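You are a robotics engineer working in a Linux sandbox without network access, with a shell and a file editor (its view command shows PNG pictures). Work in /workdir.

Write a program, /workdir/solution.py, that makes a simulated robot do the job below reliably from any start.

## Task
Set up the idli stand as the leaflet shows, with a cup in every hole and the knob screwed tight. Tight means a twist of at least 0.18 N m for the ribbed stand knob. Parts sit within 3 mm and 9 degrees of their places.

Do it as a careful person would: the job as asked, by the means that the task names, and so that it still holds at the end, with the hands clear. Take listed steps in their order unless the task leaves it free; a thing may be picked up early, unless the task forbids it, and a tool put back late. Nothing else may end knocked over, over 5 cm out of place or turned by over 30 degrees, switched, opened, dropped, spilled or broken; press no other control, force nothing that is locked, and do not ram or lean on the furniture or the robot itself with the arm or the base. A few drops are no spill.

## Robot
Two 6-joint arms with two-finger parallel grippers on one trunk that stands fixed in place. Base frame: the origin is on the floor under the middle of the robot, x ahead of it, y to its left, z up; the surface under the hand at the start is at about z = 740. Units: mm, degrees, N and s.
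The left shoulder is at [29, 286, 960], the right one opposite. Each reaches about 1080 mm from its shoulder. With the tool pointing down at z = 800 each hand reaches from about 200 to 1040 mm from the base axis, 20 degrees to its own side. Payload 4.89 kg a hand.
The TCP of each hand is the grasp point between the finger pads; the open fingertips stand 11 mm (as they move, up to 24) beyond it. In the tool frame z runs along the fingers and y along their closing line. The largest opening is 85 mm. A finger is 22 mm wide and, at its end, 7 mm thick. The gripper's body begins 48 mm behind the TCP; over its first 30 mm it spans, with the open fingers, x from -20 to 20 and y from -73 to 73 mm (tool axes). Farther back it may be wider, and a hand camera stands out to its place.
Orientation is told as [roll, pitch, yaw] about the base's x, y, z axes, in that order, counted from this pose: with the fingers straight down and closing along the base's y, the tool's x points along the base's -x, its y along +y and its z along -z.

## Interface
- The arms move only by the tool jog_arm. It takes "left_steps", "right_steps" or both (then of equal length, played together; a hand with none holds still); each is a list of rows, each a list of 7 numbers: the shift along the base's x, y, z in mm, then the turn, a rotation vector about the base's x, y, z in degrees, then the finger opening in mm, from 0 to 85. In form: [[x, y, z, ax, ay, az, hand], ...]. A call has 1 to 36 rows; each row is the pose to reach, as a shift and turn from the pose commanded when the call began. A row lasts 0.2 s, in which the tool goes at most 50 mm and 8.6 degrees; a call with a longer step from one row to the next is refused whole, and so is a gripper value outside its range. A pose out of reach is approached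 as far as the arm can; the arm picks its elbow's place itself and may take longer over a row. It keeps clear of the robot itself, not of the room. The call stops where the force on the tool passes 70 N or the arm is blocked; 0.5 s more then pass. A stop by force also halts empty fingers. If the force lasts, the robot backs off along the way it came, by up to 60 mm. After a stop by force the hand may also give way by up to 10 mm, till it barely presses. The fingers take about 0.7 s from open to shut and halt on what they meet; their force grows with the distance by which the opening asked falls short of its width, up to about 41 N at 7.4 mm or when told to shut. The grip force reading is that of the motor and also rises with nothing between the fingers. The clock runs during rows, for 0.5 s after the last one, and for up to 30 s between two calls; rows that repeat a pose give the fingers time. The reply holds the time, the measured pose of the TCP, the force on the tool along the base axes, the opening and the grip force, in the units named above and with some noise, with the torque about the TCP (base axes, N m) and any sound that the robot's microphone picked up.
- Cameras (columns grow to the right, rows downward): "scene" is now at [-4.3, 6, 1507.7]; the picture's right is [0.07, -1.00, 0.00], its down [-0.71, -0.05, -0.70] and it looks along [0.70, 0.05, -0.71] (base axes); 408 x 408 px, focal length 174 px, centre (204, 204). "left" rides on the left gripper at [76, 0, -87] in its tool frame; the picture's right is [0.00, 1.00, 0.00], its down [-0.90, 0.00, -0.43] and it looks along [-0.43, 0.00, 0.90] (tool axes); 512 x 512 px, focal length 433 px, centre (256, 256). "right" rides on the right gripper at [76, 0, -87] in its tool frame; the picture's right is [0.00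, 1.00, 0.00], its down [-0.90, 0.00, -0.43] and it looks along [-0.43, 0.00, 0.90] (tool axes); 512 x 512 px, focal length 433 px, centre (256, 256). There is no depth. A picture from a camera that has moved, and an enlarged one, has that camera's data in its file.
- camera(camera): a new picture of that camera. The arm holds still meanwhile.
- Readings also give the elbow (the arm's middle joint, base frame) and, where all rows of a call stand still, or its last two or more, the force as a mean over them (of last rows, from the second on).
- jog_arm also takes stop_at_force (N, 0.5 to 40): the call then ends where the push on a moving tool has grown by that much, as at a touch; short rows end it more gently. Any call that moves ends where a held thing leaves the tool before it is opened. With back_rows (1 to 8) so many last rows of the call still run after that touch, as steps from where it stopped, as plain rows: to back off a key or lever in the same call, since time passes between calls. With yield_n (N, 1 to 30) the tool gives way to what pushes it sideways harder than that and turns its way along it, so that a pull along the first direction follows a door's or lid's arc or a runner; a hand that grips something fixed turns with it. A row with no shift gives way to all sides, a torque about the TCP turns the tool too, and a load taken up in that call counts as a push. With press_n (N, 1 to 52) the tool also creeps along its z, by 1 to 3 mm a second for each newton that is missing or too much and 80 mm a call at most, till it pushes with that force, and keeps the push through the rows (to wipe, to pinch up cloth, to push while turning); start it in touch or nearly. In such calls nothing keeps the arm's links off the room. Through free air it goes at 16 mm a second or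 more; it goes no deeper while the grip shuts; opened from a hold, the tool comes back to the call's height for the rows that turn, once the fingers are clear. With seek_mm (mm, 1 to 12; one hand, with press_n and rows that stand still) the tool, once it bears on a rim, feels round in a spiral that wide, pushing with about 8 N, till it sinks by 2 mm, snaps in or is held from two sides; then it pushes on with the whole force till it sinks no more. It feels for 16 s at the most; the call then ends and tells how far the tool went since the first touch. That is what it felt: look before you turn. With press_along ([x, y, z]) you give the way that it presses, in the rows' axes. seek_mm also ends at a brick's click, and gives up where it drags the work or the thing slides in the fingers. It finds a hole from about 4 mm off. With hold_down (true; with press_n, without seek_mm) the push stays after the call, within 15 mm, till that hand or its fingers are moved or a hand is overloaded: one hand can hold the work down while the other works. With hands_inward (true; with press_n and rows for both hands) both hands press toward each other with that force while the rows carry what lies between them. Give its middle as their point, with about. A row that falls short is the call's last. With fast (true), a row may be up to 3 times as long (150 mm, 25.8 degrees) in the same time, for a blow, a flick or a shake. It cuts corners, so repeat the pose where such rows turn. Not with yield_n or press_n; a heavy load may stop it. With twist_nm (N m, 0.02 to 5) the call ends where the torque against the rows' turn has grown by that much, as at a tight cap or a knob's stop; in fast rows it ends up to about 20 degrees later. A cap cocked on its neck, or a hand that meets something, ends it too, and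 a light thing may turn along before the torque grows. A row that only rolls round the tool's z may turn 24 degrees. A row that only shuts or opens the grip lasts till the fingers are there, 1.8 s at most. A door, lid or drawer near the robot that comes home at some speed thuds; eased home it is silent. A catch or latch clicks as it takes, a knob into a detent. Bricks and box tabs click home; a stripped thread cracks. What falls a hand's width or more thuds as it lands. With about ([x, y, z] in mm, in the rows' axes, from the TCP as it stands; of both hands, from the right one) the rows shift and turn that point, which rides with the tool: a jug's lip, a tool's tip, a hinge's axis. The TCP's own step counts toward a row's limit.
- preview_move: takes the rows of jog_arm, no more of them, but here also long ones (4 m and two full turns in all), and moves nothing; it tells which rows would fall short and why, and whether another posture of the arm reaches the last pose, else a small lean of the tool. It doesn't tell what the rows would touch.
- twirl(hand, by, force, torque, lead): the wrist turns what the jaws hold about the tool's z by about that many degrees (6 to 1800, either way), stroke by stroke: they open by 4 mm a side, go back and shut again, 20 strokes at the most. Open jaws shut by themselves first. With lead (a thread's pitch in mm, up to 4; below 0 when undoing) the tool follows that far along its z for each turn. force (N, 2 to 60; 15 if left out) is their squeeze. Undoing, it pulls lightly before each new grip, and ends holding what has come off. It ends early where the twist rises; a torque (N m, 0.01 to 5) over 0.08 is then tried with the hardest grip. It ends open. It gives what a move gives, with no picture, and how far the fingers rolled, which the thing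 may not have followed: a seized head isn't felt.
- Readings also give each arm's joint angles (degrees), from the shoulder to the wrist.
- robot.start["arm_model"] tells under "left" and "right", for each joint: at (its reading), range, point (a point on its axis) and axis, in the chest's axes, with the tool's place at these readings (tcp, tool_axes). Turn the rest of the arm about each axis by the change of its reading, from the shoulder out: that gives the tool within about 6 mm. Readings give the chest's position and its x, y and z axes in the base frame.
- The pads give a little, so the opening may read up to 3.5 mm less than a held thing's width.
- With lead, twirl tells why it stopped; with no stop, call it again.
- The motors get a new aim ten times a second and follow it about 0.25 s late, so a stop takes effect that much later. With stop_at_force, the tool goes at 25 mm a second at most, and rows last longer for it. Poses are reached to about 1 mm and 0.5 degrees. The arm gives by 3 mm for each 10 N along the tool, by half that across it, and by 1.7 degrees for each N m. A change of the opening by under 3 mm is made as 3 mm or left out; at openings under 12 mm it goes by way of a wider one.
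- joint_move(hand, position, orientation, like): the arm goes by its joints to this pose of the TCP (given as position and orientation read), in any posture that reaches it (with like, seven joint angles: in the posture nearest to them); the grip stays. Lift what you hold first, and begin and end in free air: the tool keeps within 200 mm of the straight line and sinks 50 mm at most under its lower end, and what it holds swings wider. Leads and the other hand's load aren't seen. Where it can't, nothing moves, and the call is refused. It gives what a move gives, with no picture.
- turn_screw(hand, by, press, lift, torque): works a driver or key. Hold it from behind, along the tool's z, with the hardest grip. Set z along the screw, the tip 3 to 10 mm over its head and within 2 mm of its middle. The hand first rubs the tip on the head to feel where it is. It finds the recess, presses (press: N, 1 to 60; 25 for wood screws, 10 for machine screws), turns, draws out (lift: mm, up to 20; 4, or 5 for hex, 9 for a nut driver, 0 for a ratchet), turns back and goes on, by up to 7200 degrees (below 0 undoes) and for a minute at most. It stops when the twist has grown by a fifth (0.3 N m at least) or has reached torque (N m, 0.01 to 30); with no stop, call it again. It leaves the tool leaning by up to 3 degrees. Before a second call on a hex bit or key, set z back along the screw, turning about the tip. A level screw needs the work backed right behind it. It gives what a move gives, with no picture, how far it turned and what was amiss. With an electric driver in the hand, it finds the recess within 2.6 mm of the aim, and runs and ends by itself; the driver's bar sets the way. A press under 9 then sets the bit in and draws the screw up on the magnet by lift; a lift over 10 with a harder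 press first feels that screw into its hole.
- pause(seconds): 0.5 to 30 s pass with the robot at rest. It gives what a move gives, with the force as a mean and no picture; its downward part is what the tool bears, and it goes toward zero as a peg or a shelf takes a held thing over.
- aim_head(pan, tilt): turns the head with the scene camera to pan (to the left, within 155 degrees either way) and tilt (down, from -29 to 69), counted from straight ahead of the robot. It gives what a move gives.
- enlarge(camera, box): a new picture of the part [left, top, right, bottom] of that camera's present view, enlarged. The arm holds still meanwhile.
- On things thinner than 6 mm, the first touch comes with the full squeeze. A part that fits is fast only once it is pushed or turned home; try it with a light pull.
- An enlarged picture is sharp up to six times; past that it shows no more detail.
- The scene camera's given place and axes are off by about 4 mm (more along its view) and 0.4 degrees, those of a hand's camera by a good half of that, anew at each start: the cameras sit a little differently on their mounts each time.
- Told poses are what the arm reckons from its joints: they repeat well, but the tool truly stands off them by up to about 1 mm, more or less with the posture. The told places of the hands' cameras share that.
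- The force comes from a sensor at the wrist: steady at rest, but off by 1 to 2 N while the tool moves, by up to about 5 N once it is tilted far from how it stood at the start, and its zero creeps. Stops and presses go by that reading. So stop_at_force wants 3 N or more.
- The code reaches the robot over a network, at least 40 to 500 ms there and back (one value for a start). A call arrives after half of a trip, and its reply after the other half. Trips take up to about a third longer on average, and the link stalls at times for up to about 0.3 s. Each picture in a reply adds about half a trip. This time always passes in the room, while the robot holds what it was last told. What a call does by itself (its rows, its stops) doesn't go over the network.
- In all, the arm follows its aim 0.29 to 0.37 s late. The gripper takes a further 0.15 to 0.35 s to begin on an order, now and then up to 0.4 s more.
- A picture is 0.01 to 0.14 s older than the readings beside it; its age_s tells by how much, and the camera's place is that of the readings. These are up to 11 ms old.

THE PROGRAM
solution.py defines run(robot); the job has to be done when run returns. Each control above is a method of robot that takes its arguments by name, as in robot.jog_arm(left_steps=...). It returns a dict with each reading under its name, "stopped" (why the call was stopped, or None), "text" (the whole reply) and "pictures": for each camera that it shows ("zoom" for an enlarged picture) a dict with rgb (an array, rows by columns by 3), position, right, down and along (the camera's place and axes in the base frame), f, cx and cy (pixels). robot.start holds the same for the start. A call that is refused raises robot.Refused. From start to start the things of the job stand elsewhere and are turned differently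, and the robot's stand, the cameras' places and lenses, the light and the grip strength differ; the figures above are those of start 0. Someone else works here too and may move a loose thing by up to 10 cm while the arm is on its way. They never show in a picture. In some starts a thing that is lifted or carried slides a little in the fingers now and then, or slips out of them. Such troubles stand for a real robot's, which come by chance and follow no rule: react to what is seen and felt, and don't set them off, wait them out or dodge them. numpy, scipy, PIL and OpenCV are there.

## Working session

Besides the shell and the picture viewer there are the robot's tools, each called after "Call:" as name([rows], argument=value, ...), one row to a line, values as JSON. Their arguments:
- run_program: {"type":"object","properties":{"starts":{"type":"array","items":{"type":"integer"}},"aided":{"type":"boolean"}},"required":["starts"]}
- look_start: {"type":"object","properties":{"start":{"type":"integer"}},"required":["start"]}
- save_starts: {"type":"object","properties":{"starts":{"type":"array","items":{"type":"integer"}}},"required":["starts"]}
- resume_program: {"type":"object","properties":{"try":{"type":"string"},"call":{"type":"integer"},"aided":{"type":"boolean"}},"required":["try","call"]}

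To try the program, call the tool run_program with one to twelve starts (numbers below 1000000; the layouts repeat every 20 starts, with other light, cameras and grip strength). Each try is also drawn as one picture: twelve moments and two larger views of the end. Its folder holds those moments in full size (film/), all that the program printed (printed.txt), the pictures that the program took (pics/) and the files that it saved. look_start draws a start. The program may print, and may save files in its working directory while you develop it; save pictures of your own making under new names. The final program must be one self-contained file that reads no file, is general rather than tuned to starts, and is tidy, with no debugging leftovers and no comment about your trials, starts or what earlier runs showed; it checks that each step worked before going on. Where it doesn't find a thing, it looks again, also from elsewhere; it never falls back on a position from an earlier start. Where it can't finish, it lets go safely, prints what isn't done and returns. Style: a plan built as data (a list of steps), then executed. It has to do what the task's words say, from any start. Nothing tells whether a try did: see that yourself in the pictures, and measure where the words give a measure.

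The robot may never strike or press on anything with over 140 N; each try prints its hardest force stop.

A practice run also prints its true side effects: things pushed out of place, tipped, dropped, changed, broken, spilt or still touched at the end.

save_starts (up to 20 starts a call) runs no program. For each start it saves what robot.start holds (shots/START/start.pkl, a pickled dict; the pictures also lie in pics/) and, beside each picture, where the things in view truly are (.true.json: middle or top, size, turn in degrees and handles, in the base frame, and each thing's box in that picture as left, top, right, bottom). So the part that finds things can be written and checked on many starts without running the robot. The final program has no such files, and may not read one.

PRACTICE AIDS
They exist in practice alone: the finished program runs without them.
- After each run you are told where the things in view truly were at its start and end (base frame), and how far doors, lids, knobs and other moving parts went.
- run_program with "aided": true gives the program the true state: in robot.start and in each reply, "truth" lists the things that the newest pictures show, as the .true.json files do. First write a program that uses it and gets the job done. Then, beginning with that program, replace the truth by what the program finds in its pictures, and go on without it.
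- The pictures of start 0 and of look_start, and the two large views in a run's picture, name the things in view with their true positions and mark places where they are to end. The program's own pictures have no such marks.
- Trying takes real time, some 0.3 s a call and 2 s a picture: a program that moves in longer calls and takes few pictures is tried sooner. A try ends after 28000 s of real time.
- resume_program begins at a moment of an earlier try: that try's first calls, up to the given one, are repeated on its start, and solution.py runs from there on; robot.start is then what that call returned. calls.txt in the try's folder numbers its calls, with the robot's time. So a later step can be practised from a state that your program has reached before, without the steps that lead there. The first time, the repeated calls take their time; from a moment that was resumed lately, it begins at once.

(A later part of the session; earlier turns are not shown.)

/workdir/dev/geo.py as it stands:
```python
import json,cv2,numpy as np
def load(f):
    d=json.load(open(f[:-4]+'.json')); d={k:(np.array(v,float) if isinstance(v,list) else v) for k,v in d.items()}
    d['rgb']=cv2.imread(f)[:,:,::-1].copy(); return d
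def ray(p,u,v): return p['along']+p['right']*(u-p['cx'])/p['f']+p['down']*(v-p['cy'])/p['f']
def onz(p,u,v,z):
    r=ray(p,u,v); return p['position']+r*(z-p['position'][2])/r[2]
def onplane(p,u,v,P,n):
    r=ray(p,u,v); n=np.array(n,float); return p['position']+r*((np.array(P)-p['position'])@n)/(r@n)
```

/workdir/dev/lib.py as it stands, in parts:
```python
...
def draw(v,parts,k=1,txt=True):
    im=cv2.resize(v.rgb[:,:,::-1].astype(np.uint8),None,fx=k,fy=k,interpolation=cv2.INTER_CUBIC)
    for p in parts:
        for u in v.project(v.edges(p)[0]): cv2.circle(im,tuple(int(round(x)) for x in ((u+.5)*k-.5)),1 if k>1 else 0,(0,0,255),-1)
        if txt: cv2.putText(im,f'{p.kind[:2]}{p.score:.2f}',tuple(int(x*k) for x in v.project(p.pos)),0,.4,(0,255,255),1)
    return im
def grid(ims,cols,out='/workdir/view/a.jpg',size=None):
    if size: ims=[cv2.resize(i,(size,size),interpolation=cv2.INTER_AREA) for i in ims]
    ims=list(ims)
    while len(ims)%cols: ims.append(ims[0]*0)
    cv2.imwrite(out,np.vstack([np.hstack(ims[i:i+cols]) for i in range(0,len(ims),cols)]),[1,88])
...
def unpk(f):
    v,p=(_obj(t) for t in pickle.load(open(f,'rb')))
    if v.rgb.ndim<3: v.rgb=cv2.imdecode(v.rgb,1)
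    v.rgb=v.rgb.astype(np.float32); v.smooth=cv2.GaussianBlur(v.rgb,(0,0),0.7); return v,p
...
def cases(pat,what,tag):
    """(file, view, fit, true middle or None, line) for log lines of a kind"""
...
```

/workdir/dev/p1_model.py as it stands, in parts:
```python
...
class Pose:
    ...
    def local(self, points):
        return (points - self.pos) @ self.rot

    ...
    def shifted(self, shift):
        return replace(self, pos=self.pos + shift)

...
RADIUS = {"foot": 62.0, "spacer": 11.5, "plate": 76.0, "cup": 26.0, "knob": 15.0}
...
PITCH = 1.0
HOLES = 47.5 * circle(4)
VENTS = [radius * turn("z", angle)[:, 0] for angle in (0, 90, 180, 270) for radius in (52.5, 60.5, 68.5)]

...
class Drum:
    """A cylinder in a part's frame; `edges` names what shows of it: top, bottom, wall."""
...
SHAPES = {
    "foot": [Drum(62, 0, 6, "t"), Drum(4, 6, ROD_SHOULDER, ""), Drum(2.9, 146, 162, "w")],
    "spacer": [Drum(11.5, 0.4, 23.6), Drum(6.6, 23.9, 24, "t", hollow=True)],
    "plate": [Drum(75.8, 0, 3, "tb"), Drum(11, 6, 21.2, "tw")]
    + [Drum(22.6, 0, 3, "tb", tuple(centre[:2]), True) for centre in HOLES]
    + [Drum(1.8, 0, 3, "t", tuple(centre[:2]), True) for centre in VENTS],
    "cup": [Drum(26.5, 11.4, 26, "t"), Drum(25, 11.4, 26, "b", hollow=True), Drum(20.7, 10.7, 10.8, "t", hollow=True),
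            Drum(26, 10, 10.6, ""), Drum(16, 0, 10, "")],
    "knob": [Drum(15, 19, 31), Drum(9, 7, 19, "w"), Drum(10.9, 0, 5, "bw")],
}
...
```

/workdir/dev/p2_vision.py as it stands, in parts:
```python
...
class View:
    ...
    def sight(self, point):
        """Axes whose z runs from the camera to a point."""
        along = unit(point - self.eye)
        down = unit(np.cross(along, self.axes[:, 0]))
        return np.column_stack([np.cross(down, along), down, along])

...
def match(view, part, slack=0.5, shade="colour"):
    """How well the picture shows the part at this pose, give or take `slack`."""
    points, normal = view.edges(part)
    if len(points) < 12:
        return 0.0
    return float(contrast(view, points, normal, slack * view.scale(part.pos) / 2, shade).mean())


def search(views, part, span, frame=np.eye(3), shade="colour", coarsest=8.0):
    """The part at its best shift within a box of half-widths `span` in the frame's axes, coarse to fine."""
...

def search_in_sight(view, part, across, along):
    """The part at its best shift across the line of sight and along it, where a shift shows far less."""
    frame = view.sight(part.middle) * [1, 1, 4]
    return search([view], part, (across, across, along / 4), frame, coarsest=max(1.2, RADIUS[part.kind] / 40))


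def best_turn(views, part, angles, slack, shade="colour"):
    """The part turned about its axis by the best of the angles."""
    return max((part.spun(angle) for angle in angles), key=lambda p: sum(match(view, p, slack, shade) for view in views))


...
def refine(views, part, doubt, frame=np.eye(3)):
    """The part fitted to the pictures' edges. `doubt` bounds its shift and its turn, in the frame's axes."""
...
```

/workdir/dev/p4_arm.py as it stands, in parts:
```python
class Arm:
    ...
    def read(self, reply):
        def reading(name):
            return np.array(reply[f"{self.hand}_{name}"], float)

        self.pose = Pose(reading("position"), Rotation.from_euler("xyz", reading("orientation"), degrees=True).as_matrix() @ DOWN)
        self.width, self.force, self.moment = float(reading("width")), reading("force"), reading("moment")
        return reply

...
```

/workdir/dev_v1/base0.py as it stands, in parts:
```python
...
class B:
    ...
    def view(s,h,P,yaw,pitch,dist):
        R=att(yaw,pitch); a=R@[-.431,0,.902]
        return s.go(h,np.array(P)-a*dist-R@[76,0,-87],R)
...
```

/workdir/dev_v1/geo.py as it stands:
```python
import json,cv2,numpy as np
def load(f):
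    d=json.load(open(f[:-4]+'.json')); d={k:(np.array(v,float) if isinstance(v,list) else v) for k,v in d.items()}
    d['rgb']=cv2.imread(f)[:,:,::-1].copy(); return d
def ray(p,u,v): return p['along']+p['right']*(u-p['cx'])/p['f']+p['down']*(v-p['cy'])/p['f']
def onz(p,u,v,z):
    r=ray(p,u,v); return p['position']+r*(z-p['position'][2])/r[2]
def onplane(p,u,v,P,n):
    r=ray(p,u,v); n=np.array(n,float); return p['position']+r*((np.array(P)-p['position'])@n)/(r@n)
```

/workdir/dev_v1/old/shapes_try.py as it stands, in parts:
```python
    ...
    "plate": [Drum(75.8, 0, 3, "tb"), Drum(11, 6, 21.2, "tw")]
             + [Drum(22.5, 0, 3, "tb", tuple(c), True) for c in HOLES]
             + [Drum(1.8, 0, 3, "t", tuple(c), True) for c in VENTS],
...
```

```bash
cd /workdir && python3 - <<'E'
f='dev/p1_model.py'; s=open(f).read()
s=s.replace('HOLES = 47.5 *','HOLES = 47.0 *').replace('(52.5, 60.5, 68.5)','(52, 60, 68)').replace('Drum(75.8, 0, 3, "tb"), Drum(11, 6, 21.2, "tw")','Drum(75, 0, 3, "tb"), Drum(10.8, 6, 20.9, "tw")').replace('Drum(22.6, 0, 3','Drum(22.5, 0, 3').replace('Drum(1.8, 0, 3','Drum(2, 0, 3').replace('Drum(11.5, 0.4, 23.6), Drum(6.6, 23.9','Drum(11.45, 0.4, 23.6), Drum(6.6, 23.9')
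open(f,'w').write(s)
E
cat > dev/t10.py <<'E'
import sys; sys.path.insert(0,'/workdir/dev')
exec(open('/workdir/dev/lib.py').read())
names='ri zb zs rc zc'.split()
def shapes(x):
    ri,zb,zs,rc,zc=x
    return [Drum(26.5,zb,26,'tbw'),Drum(ri,zs,26,'tb',hollow=True),Drum(rc,zc-.1,zc,'t',hollow=True),Drum(16,0,9.5,'')]
x=np.array([25,10,11.4,20.7,10.8]); SHAPES['cup']=shapes(x)
V=[]
for w,t in(('locate cup','loc_cup'),('measure_held cup','measur'),('confirm True cup','confir')):
  for f,v,p,T,l in list(cases('013_*',w,t))[::2]:
    c=[refine([v],search([v],p.shifted(d*v.sight(p.middle)[:,2]),(2,2,0),v.sight(p.middle)),(3,3,3,1,1,0)) for d in(-9,-4.5,0,4.5)]
    b=max(c,key=lambda p:p.score)
    if b.score>.35: V.append((v,b))
print(len(V))
def cost(x,V):
    SHAPES['cup']=shapes(x)
    return np.mean([match(v,p,0.25) for v,p in V])
for it in range(3):
    SHAPES['cup']=shapes(x)
    V=[(v,refine([v],p,(3,3,3,1,1,1))) for v,p in V]
    for i in range(len(x)):
        c=np.arange(-1,1.01,.1)
        s=np.array([cost(x+d*np.eye(len(x))[i],V) for d in c]); s=ndimage.gaussian_filter1d(s,1)
        x[i]+=c[s.argmax()]
    print(dict(zip(names,x.round(2).tolist())),cost(x,V))
E
python3 dev/t10.py
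```

```text
60
{'ri': 25.0, 'zb': 11.0, 'zs': 11.5, 'rc': 20.7, 'zc': 10.7} 0.4519543940822283
{'ri': 25.0, 'zb': 11.3, 'zs': 11.8, 'rc': 20.7, 'zc': 10.8} 0.4702362924814224
{'ri': 25.0, 'zb': 11.4, 'zs': 11.9, 'rc': 20.7, 'zc': 10.8} 0.4710053915778796
```

```bash
cd /workdir && python3 - <<'E'
f='dev/p1_model.py'; s=open(f).read()
a=s.index('    "cup": [Drum(26.5'); b=s.index('    "knob": [Drum')
s=s[:a]+'''    "cup": [Drum(26.5, 11.4, 26), Drum(25, 11.9, 26, "tb", hollow=True), Drum(20.7, 10.7, 10.8, "t", hollow=True),
            Drum(21, 7, 10, ""), Drum(16, 0, 7, "")],
'''+s[b:]
open(f,'w').write(s)
f='dev/p2_vision.py'; s=open(f).read()
a=s.index('def search_in_sight('); b=s.index('def best_turn(')
s=s[:a]+'''def search_in_sight(view, part, across, along):
    """The part at its best shift across the line of sight and along it, where a shift shows far less."""
    cell = max(1.2, RADIUS[part.kind] / 40)
    rough = search([view], part, (across, across, along / 4), view.sight(part.middle) * [1, 1, 4], coarsest=cell)
    frame = view.sight(rough.middle)
    rough = rough.shifted(frame[:, 2] * ((part.pos - rough.pos) @ frame[:, 2]))
    return search([view], rough, (1.3 * cell, 1.3 * cell, along / 4), frame * [1, 1, 4], coarsest=cell / 3)


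'''+s[b:]
open(f,'w').write(s)
E
cat > dev/t9.py <<'E'
import sys; sys.path.insert(0,'/workdir/dev')
exec(open('/workdir/dev/lib.py').read())
rng=np.random.default_rng(0)
for w,t,sp in(('locate cup','loc_cup',20),('measure_held cup','measur',12),('confirm \w+ cup','confir',4)):
  E=[];t0=time.time()
  for f,v,p,T,l in list(cases('013_*',w,t)):
    if T is None or int(f.split('/o')[1][:3])<31: continue
    left=f.split('/')[0]+str(np.round(v.screens[0].local(v.eye),1)[0]) in('013_start076.6','013_start1576.4','013_start276.9','013_start675.9')
    T=T-v.sight(T)[:,2]*2.5*left
    g=p.shifted(T-p.middle+rng.normal(0,sp/6,3)*[1,1,.5])
    q=refine([v],search_in_sight(v,g,sp,10),(3,3,3,1,1,0))
    e=(q.middle-T)@v.sight(T); E.append((*e,q.score))
    if abs(e[2])>2.5 or np.abs(e[:2]).max()>3.2 or q.score<.3: print(f,e,round(q.score,2),l.split()[3])
  E=np.array(E); print(w,len(E),np.median(E,0),E.std(0),E[:,3].min().round(2),'t',(time.time()-t0)/len(E))
E
python3 dev/t9.py 2>&1 | grep -v Warn
```

```text
  for w,t,sp in(('locate cup','loc_cup',20),('measure_held cup','measur',12),('confirm \w+ cup','confir',4)):
locate cup 27 [0.47 0.28 0.28 0.55] [1.11 0.66 0.6  0.06] 0.31 t 0.48859832904956957
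013_start15/o149_measur [1.15 2.05 2.28] 0.23 cup
013_start15/o575_measur [1.46 0.62 2.97] 0.3 cup
013_start2/o130_measur [-1.35  2.35 -3.42] 0.28 cup
013_start2/o541_measur [-0.39  2.46  2.71] 0.32 cup
013_start2/o941_measur [-0.04  5.15  8.15] 0.34 cup
measure_held cup 38 [0.72 0.33 0.42 0.46] [1.11 1.25 1.62 0.07] 0.23 t 0.2917161552529586
013_start0/o168_confir [ 1.68 -1.51 -0.37] 0.18 False
013_start0/o173_confir [0.99 2.65 0.81] 0.27 False
013_start0/o536_confir [0.98 1.2  2.53] 0.46 True
013_start0/o718_confir [-0.29  1.64  2.67] 0.45 False
013_start2/o673_confir [-0.44  1.68  0.83] 0.22 False
013_start2/o678_confir [-0.47  0.52 -0.02] 0.26 False
013_start2/o694_confir [-0.2   0.64  0.02] 0.27 False
013_start2/o859_confir [ 0.32 -0.01  1.09] 0.22 False
013_start2/o864_confir [-0.41 -2.38  1.87] 0.26 False
013_start2/o880_confir [-0.06 -2.37  1.18] 0.24 False
013_start2/o1035_confir [-0.01 -1.   -0.69] 0.22 False
013_start2/o1040_confir [-0.91 -0.37  4.  ] 0.3 False
013_start2/o1056_confir [-0.85  0.42  1.36] 0.25 False
013_start2/o1141_confir [-0.82  0.66  1.36] 0.26 False
confirm \w+ cup 51 [0.32 0.5  0.89 0.44] [1.14 1.06 0.98 0.09] 0.18 t 0.18895624198165595
```

```bash
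cd /workdir && cat > dev/show.py <<'E'
import sys; sys.path.insert(0,'/workdir/dev')
exec(open('/workdir/dev/lib.py').read())
ims=[]
for f in sys.argv[3:]:
    v,p=unpk(f'/workdir/runs/{f}.pkl'); im=draw(v,[p],2,False); cv2.putText(im,f+f' {p.score:.2f}',(5,30),0,1,(0,255,255),2); ims.append(im)
grid(ims,int(sys.argv[1]),size=int(sys.argv[2]))
E
python3 dev/show.py 4 480 013_start15/o149_measur 013_start2/o130_measur 013_start2/o941_measur 013_start2/o541_measur 013_start0/o168_confir 013_start0/o173_confir 013_start2/o673_confir 013_start2/o678_confir 013_start2/o859_confir 013_start2/o864_confir 013_start2/o1040_confir 013_start0/o718_confir; grep -n "TROUBLE\|STEP" runs/013_start2/log.txt | head -40
```

```text
1:[0 t0] STEP slide spacer 1 down the rod cpu 1
51:[65 t144] STEP slide plate 1 down the rod cpu 16
65:[98 t209] STEP set cup 1 into plate 1 cpu 22
75:[119 t260] STEP set cup 2 into plate 1 cpu 30
87:[144 t322] TROUBLE the cup does not sit in its place
195:[322 t722] TROUBLE the cup does not find its seat
204:[345 t770] STEP set cup 3 into plate 1 cpu 94
214:[365 t812] STEP set cup 4 into plate 1 cpu 98
224:[387 t874] STEP check the cups of plate 1 cpu 108
230:[391 t880] TROUBLE a cup does not sit in its hole
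305:[538 t1218] TROUBLE the cup does not find its seat
321:[569 t1275] STEP slide spacer 2 down the rod cpu 166
337:[602 t1335] STEP slide plate 2 down the rod cpu 169
351:[634 t1394] STEP set cup 1 into plate 2 cpu 175
361:[654 t1438] STEP set cup 2 into plate 2 cpu 178
373:[678 t1491] TROUBLE the cup does not sit in its place
487:[864 t1897] TROUBLE the cup does not sit in its place
514:[942 t2126] TROUBLE the stand is not where it was
552:[1040 t2406] TROUBLE the cup does not sit in its place
579:[1118 t2628] TROUBLE the stand is not where it was
609:[1205 t2883] TROUBLE the stand is not where it was
```

View /workdir/view/a.jpg

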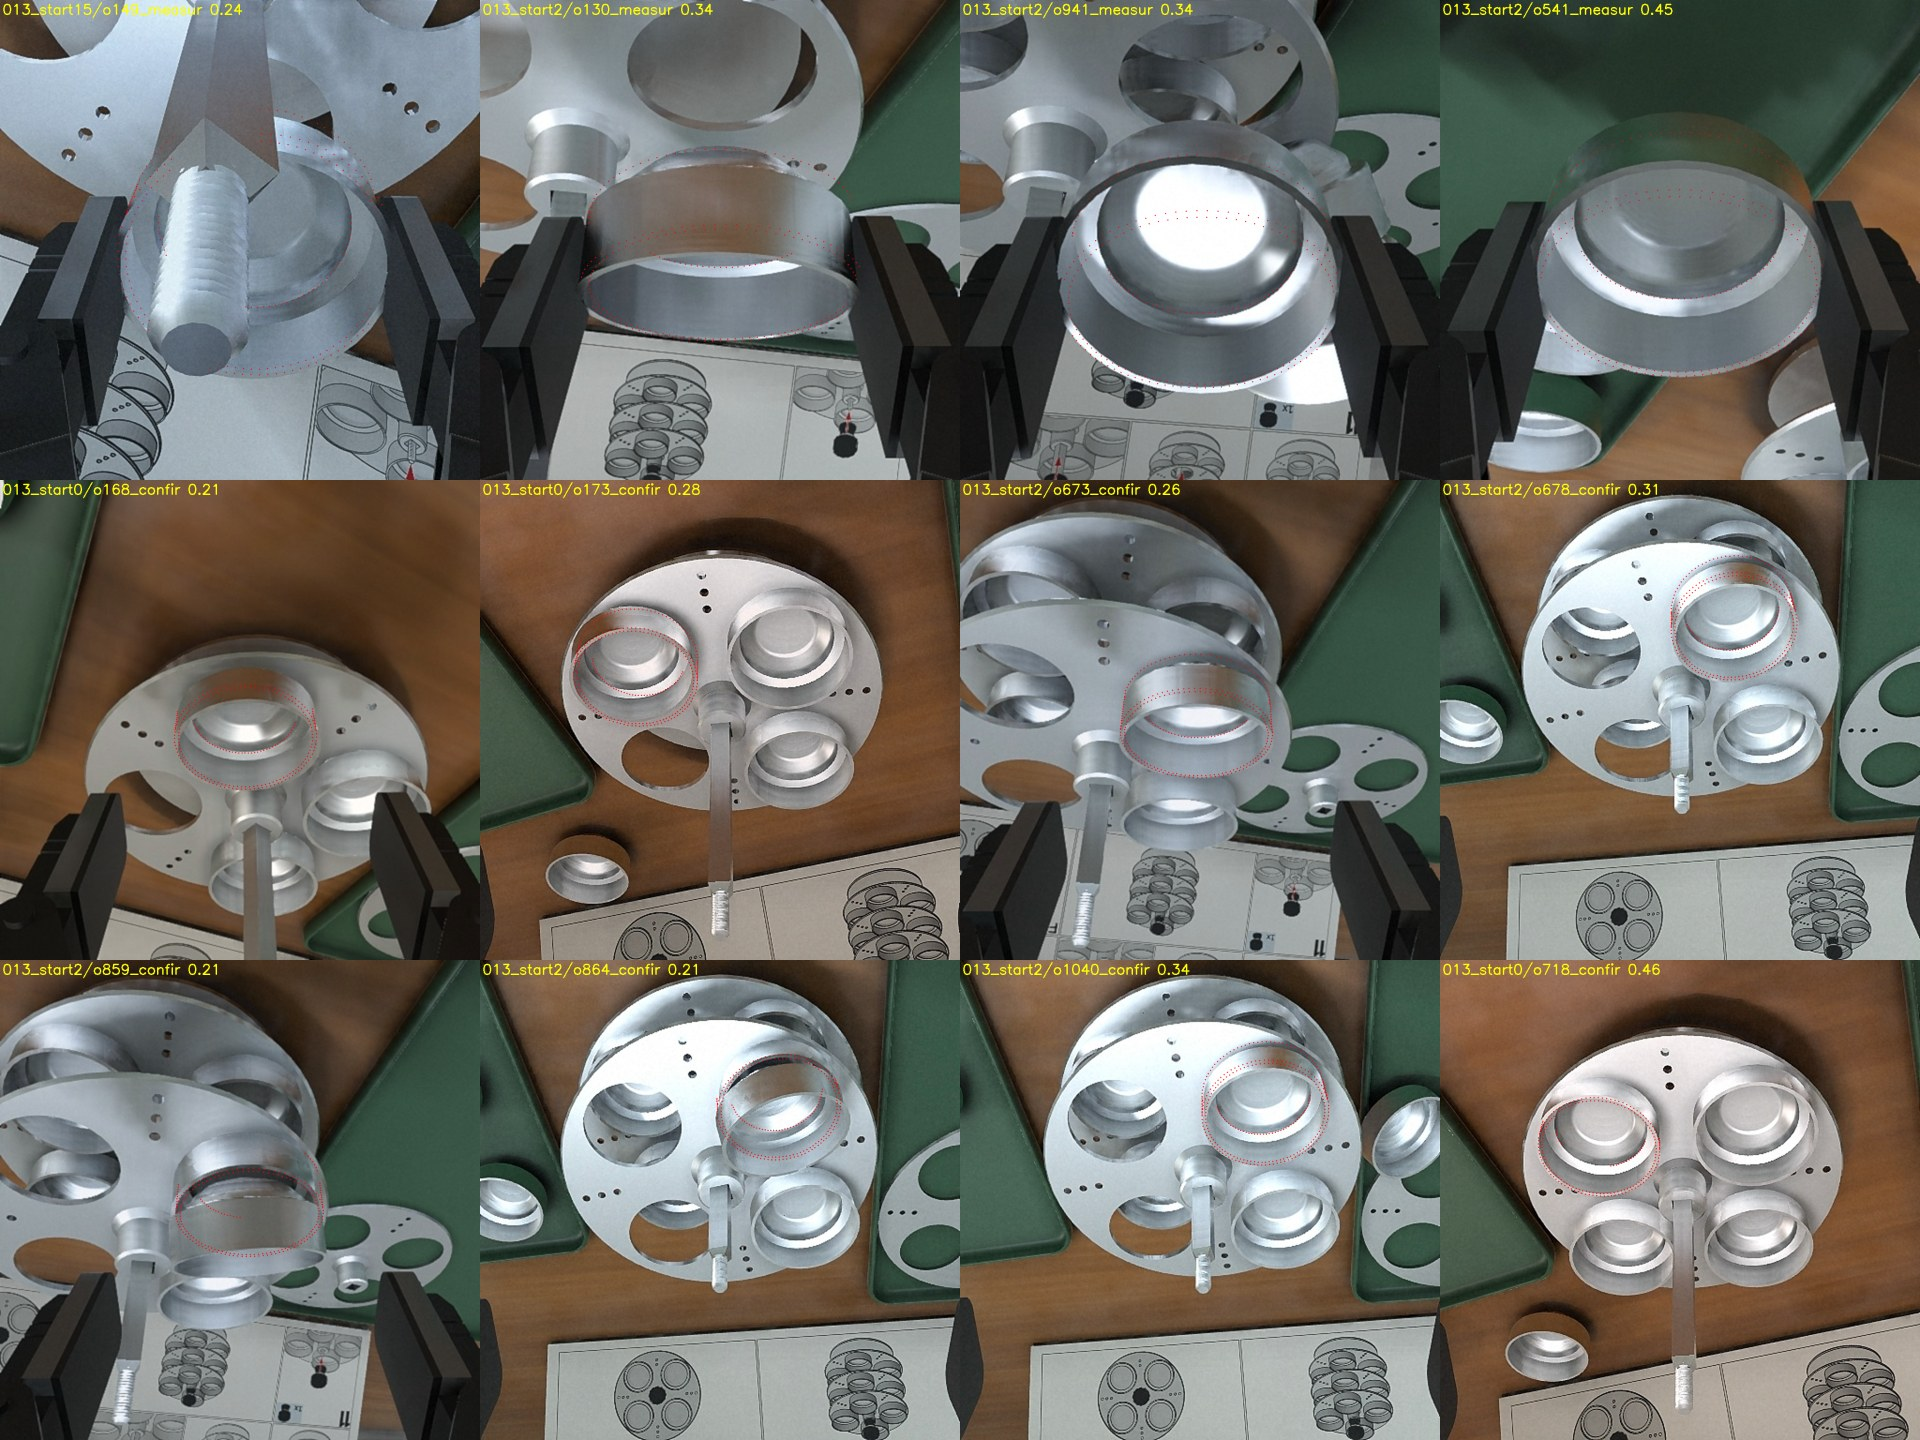

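```bash
cd /workdir && for s in 0 2 6 15; do echo == $s; grep "take .* cup\|measure_held cup\|locate cup\|confirm .* cup\|slipped" runs/013_start$s/log.txt | sed -n '5,$p' | awk '/take/{t=$4" lean"$(NF-2)} /locate/{for(i=1;i<=NF;i++) if($i=="tilt") l=$(i+1)} /measure_held/{x="?"; for(i=1;i<=NF;i++) if($i=="tilt") x=$(i+1); sub(/.*slid/,""); printf "%s rest %s held %s slid %s\n", t, l, x, $0}' | head -14; done; sed -n 75,88p runs/013_start2/log.txt | cut -c1-170; sed -n '/STEP slide spacer 1/,/STEP slide plate 1/p' runs/013_start15/log.txt | tail -n +45 | grep -v detect | cut -c1-190
```

```text
== 0
right lean0 rest  held ? slid  [ 0.7  0.7 -0.2] spun 0.0 w52.1
right lean28 rest 0 held 0 slid  [0.5 0.6 0.2] spun 0.0 w51.5
right lean15 rest 0 held 0 slid  [ 8.2  0.8 -5.6] spun 0.0 w52.1
right lean15 rest 0 held ? slid  [ 0.6  0.7 -0.1] spun -0.0 w52.1
right lean15 rest 0 held ? slid  [ 9.   0.3 -2.5] spun -0.0 w51.5
right lean15 rest 0 held ? slid  [ 0.5  0.7 -0.1] spun -0.0 w51.5
right lean15 rest 0 held ? slid  [ 8.1  0.4 -1.2] spun -0.0 w51.2
right lean0 rest 0 held ? slid  [-0.2  0.7 -0.1] spun 0.0 w51.5
right lean28 rest 0 held 0 slid  [ 1.   0.7 -0.1] spun -0.0 w51.2
right lean28 rest 0 held 1 slid  [ 4.6 -0.7 -2.1] spun 0.0 w51.2
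right lean15 rest 0 held 0 slid  [ 0.2  0.7 -0.3] spun 0.0 w51.2
right lean15 rest 0 held 0 slid  [ 0.1 -0.  -0.1] spun 0.0 w51.2
== 2
left lean0 rest 0 held 0 slid  [ 0.4 -1.6 -0.2] spun -0.0 w52.1
right lean28 rest 6 held 6 slid  [ 3.3  0.6 -1.2] spun -0.0 w51.6
right lean28 rest 6 held ? slid  [ 3.2 -1.  -0.4] spun 0.0 w51.6
right lean28 rest 6 held ? slid  [0.4 0.1 0.6] spun 0.0 w51.1
right lean15 rest 0 held 0 slid  [ 0.3 -0.3  0. ] spun -0.0 w51.6
left lean0 rest 0 held ? slid  [ 0.4 -1.5  0. ] spun 0.0 w51.6
right lean15 rest 0 held 0 slid  [ 0.3 -0.2  0.5] spun 0.0 w51.6
right lean15 rest 0 held 7 slid  [ 3.4 -0.1  0.5] spun -0.0 w51.1
right lean15 rest 0 held 0 slid  [ 0.5 -0.3  0.4] spun 0.0 w51.6
right lean28 rest 0 held 0 slid  [ 7.6 -0.3 -3.2] spun 0.0 w51.6
right lean28 rest 0 held 0 slid  [ 6.9 -0.3 -2.5] spun 0.0 w52.1
right lean28 rest 0 held 27 slid  [8.9 0.4 1.8] spun -0.9 w51.1
right lean28 rest 0 held 12 slid  [-5.8 -0.2  1.4] spun -0.7 w51.1
right lean28 rest 0 held 0 slid  [ 7.6 -0.2 -3. ] spun 0.0 w51.1
== 6
left lean0 rest 0 held 0 slid  [ 3.1  1.  -1.2] spun -0.0 w51.5
right lean28 rest 0 held 0 slid  [ 7.7  0.6 -4.2] spun -0.0 w51.5
right lean15 rest 0 held ? slid  [ 0.7  0.7 -1.3] spun -0.0 w51.5
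left lean0 rest 0 held 0 slid  [ 1.1  0.6 -0.2] spun 0.0 w52.0
right lean15 rest 0 held 1 slid  [ 2.4  0.7 -4.7] spun -0.0 w51.2
right lean15 rest 0 held 3 slid  [-3.  -0.1  2.3] spun -0.0 w51.2
right lean15 rest 0 held 0 slid  [ 3.7 -0.  -3. ] spun -0.0 w52.0
right lean15 rest 0 held 3 slid  [ 2.9  0.1 -2.4] spun -0.0 w51.5
right lean15 rest 0 held 0 slid  [ 0.8  0.6 -1.3] spun 0.0 w51.2
right lean15 rest 0 held 1 slid  [ 0. -0. -0.] spun -0.0 w51.2
right lean15 rest 0 held 0 slid  [ 0.9  0.6 -1. ] spun 0.0 w52.0
== 15
left lean0 rest 0 held 0 slid  [ 1.4  2.  -3.8] spun 0.1 w51.4
left lean0 rest 0 held 0 slid  [ 0.3  1.5 -0.5] spun -0.0 w51.1
right lean28 rest 0 held ? slid  [ 5.2 -0.4 -2.8] spun -0.0 w51.4
right lean15 rest 0 held ? slid  [ 0.4  0.3 -0.6] spun 0.0 w52.2
left lean0 rest 0 held 0 slid  [ 0.4  1.5 -0.7] spun 0.0 w51.1
left lean0 rest 0 held 0 slid  [ 4.  2. -4.] spun 0.0 w51.4
right lean15 rest 0 held ? slid  [-0.3  0.3 -0.5] spun -0.0 w51.4
right lean15 rest 0 held ? slid  [ 3.9  0.  -0.1] spun -0.0 w51.4
right lean15 rest 0 held 1 slid  [ 0.2  0.3 -1.1] spun 0.0 w52.2
right lean15 rest 0 held 8 slid  [ 6.   0.  -0.9] spun -0.0 w50.7
left lean15 rest 0 held 0 slid  [ 3.8  2.1 -3.2] spun 0.0 w51.1
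left lean15 rest 0 held 3 slid  [ 4.5 -0.9 -3.5] spun -0.0 w51.1
[119 t260] STEP set cup 2 into plate 1 cpu 30
[119 t260]  take right cup [ 850.5 -118.6  744. ] score 14.7 lean 28 yaw 10
[123 t275]   locate cup [ 851.5 -119.4  740.9] y0.0 tilt0.0 s0.32 err [-1.5 -0.4 -1.1] tilt 6 moved [ 1.  -0.8 -3.1]
[130 t290]   measure_held cup [662.2 250.3 808.2] y8.1 tilt1.1 s0.34 err [ 1.4  0.4 -1.8] tilt 6 slid [ 3.3  0.6 -1.2] spun -0.0 w51.6
[131 t290]   fit_stand foot [699.4 221.5 739.1] y6.8 tilt0.0 s0.51 err [ 2.4 -1.5 -0.4] tilt 0 dyaw -0.2 moved [2.5 0.8]
[133 t294]     nudge [0. 0. 0.] F [ 0.  -0.2  0.3] at [650.2 246.  844.7]
[135 t300]     nudge [0. 0. 0.] F [ 0.  -0.1  0.4] at [650.6 245.9 808.8]
[136 t302]    > stopped in row 8 (right hand): touch [650.2, 246.2, 803.9] F [0.2, -0.4, 0.9] M [0.04, -0.01, 0.04] w 51.6
[136 t302]   lower over seat [-0.2  0.1 -0.4]
[139 t305]   confirm False cup [664.6 251.5 765.7] y7.8 tilt0.6 s0.37 err [ 4.5  1.5 -3.3] tilt 1 off [ 3.   1.3 -2.3]
[144 t322]   fit_stand foot [696.  221.6 740.3] y7.0 tilt0.0 s0.48 err [-1.  -1.4  0.8] tilt 0 dyaw -0.0 moved [-3.4  0.1]
[144 t322]   confirm False cup [661.6 249.5 765.1] y8.0 tilt1.7 s0.46 err [ 1.7 -0.2 -3.9] tilt 1 off [ 3.7 -0.3 -4.2]
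[144 t322] TROUBLE the cup does not sit in its place
[152 t332]   find_stand foot [696.  220.7 740. ] y7.1 tilt0.0 s0.45 err [-1.  -2.3  0.5] tilt 0 dyaw 0.1
[54 t122]     nudge [0. 0. 0.] F [ 0.4 -0.4  3.3] at [815.8 100.9 948.7]
[55 t126]    > stopped in row 12 (left hand): touch [815.5, 101.0, 936.4] F [0.3, -0.6, 4.6] M [0.13, 0.34, 0.06] w 22.9
[56 t127]     nudge [0. 0. 0.] F [ 0.  -0.4  4.2] at [815.5 101.  936.4]
[59 t131]     nudge [0. 0. 0.] F [-0.1 -0.5  2.8] at [816.9 100.9 948.2]
[60 t134]    > stopped in row 11 (left hand): touch [816.4, 101.1, 936.1] F [0.1, -0.6, 4.1] M [0.14, 0.35, 0.06] w 22.9
[61 t136]     nudge [0. 0. 0.] F [ 0.1 -0.6  3.8] at [816.4 101.1 936.3]
[64 t140]     nudge [0. 0. 0.] F [ 0.2 -0.5  3.2] at [814.3 101.8 948.6]
[65 t143]    > stopped in row 12 (left hand): touch [814.1, 102.0, 936.1] F [-0.2, -0.5, 5.1] M [0.16, 0.37, 0.08] w 22.9
[66 t144]     nudge [0. 0. 0.] F [ 0.2 -0.4  4.2] at [814.1 101.9 936.2]
[69 t148]     nudge [0. 0. 0.] F [-0.3 -0.8  3. ] at [816.1 103.3 948. ]
[70 t152]    > stopped in row 12 (left hand): touch [815.5, 103.2, 935.8] F [0.1, -0.4, 5.1] M [0.16, 0.38, 0.07] w 22.9
[71 t153]     nudge [0. 0. 0.] F [ 0.3 -0.2  4.1] at [816.6 103.3 936. ]
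[72 t155]    > stopped in row 6 (left hand): touch [816.1, 103.5, 935.6] F [-0.5, -0.5, 4.8] M [0.15, 0.33, 0.08] w 22.9
[73 t156]     nudge [0. 0. 0.] F [ 0.3 -0.5  3.8] at [816.2 103.3 935.7]
[76 t160]     nudge [0. 0. 0.] F [ 0.3 -0.4  3.6] at [815.4  99.4 947.8]
[78 t167]     nudge [0. 0. 0.] F [ 3.6 -0.2  5.7] at [816.1  99.8 908.7]
[79 t169]     nudge [0.7 0.  0. ] F [ 3.6 -0.2  5.3] at [817.1 100.2 908.5]
[80 t170]     nudge [0.7 0.  0. ] F [ 3.3 -0.4  5.3] at [817.1 100.2 908.4]
[81 t172]     nudge [0.7 0.  0. ] F [ 2.4 -0.4  3.7] at [818.3  99.7 908. ]
[82 t173]     nudge [0.7 0.  0. ] F [ 2.5 -0.5  3.6] at [819.   99.9 907.5]
[83 t175]     nudge [ 0.7 -0.   0. ] F [ 2.6 -0.2  3.5] at [819.7  99.9 907.3]
[84 t176]     nudge [ 0.7  0.1 -0. ] F [ 2.6 -0.3  3.5] at [819.7  99.9 907.4]
[85 t178]    > stopped in row 4 (left hand): touch [820.8, 100.0, 902.3] F [3.3, -0.2, 2.8] M [0.1, 0.25, 0.01] w 22.9
[86 t179]     nudge [0. 0. 0.] F [ 2.7 -0.1  2.4] at [820.7 100.  902.5]
[87 t181]     nudge [ 0.7  0.1 -0. ] F [2.8 0.2 2.6] at [820.7 100.1 902.6]
[88 t182]     nudge [ 0.7  0.2 -0. ] F [ 2.  -0.2  3. ] at [821.1 100.1 902.4]
[89 t184]     nudge [ 0.7  0.1 -0. ] F [-0.9 -0.8  3.3] at [822.   99.9 903. ]
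[90 t185]     nudge [-0.7 -0.2 -0. ] F [1.6 0.6 3.7] at [821. 100. 903.]
[91 t187]     nudge [0.6 0.4 0. ] F [ 0.7 -0.5  3.6] at [821.1  99.9 902.9]
[92 t192]    > stopped in row 22 (left hand): the held thing left the tool; the commanded pose is now the measured one [821.6, 99.8, 804.0] F [0.1, -0.1, 4.9] M [-0.04, 0.26, 0.19] w 8.1
[92 t192] TROUBLE the spacer has slipped out of the left hand
[92 t192]   lower lost
[100 t203]   find_stand foot [834.8  96.8 740. ] y-16.0 tilt0.0 s0.50 err [0.8 0.8 0.5] tilt 0 dyaw -1.0
[104 t222]   fit_stand foot [833.1  97.9 741.2] y-16.0 tilt0.0 s0.56 err [-0.9  1.9  1.7] tilt 0 dyaw -1.0 moved [-1.8  1.1]
[108 t227]   fit_stand foot [833.2  97.8 741.3] y-16.0 tilt0.0 s0.56 err [-0.8  1.8  1.8] tilt 0 dyaw -1.0 moved [ 0.2 -0.1]
[108 t227]   confirm True spacer [834.7  97.6 754.2] y-16.0 tilt0.5 s0.56 err [-0.4  1.6  2.2] tilt 0 off [ 1.4 -0.3  0.9]
[108 t227] STEP slide plate 1 down the rod cpu 21
```

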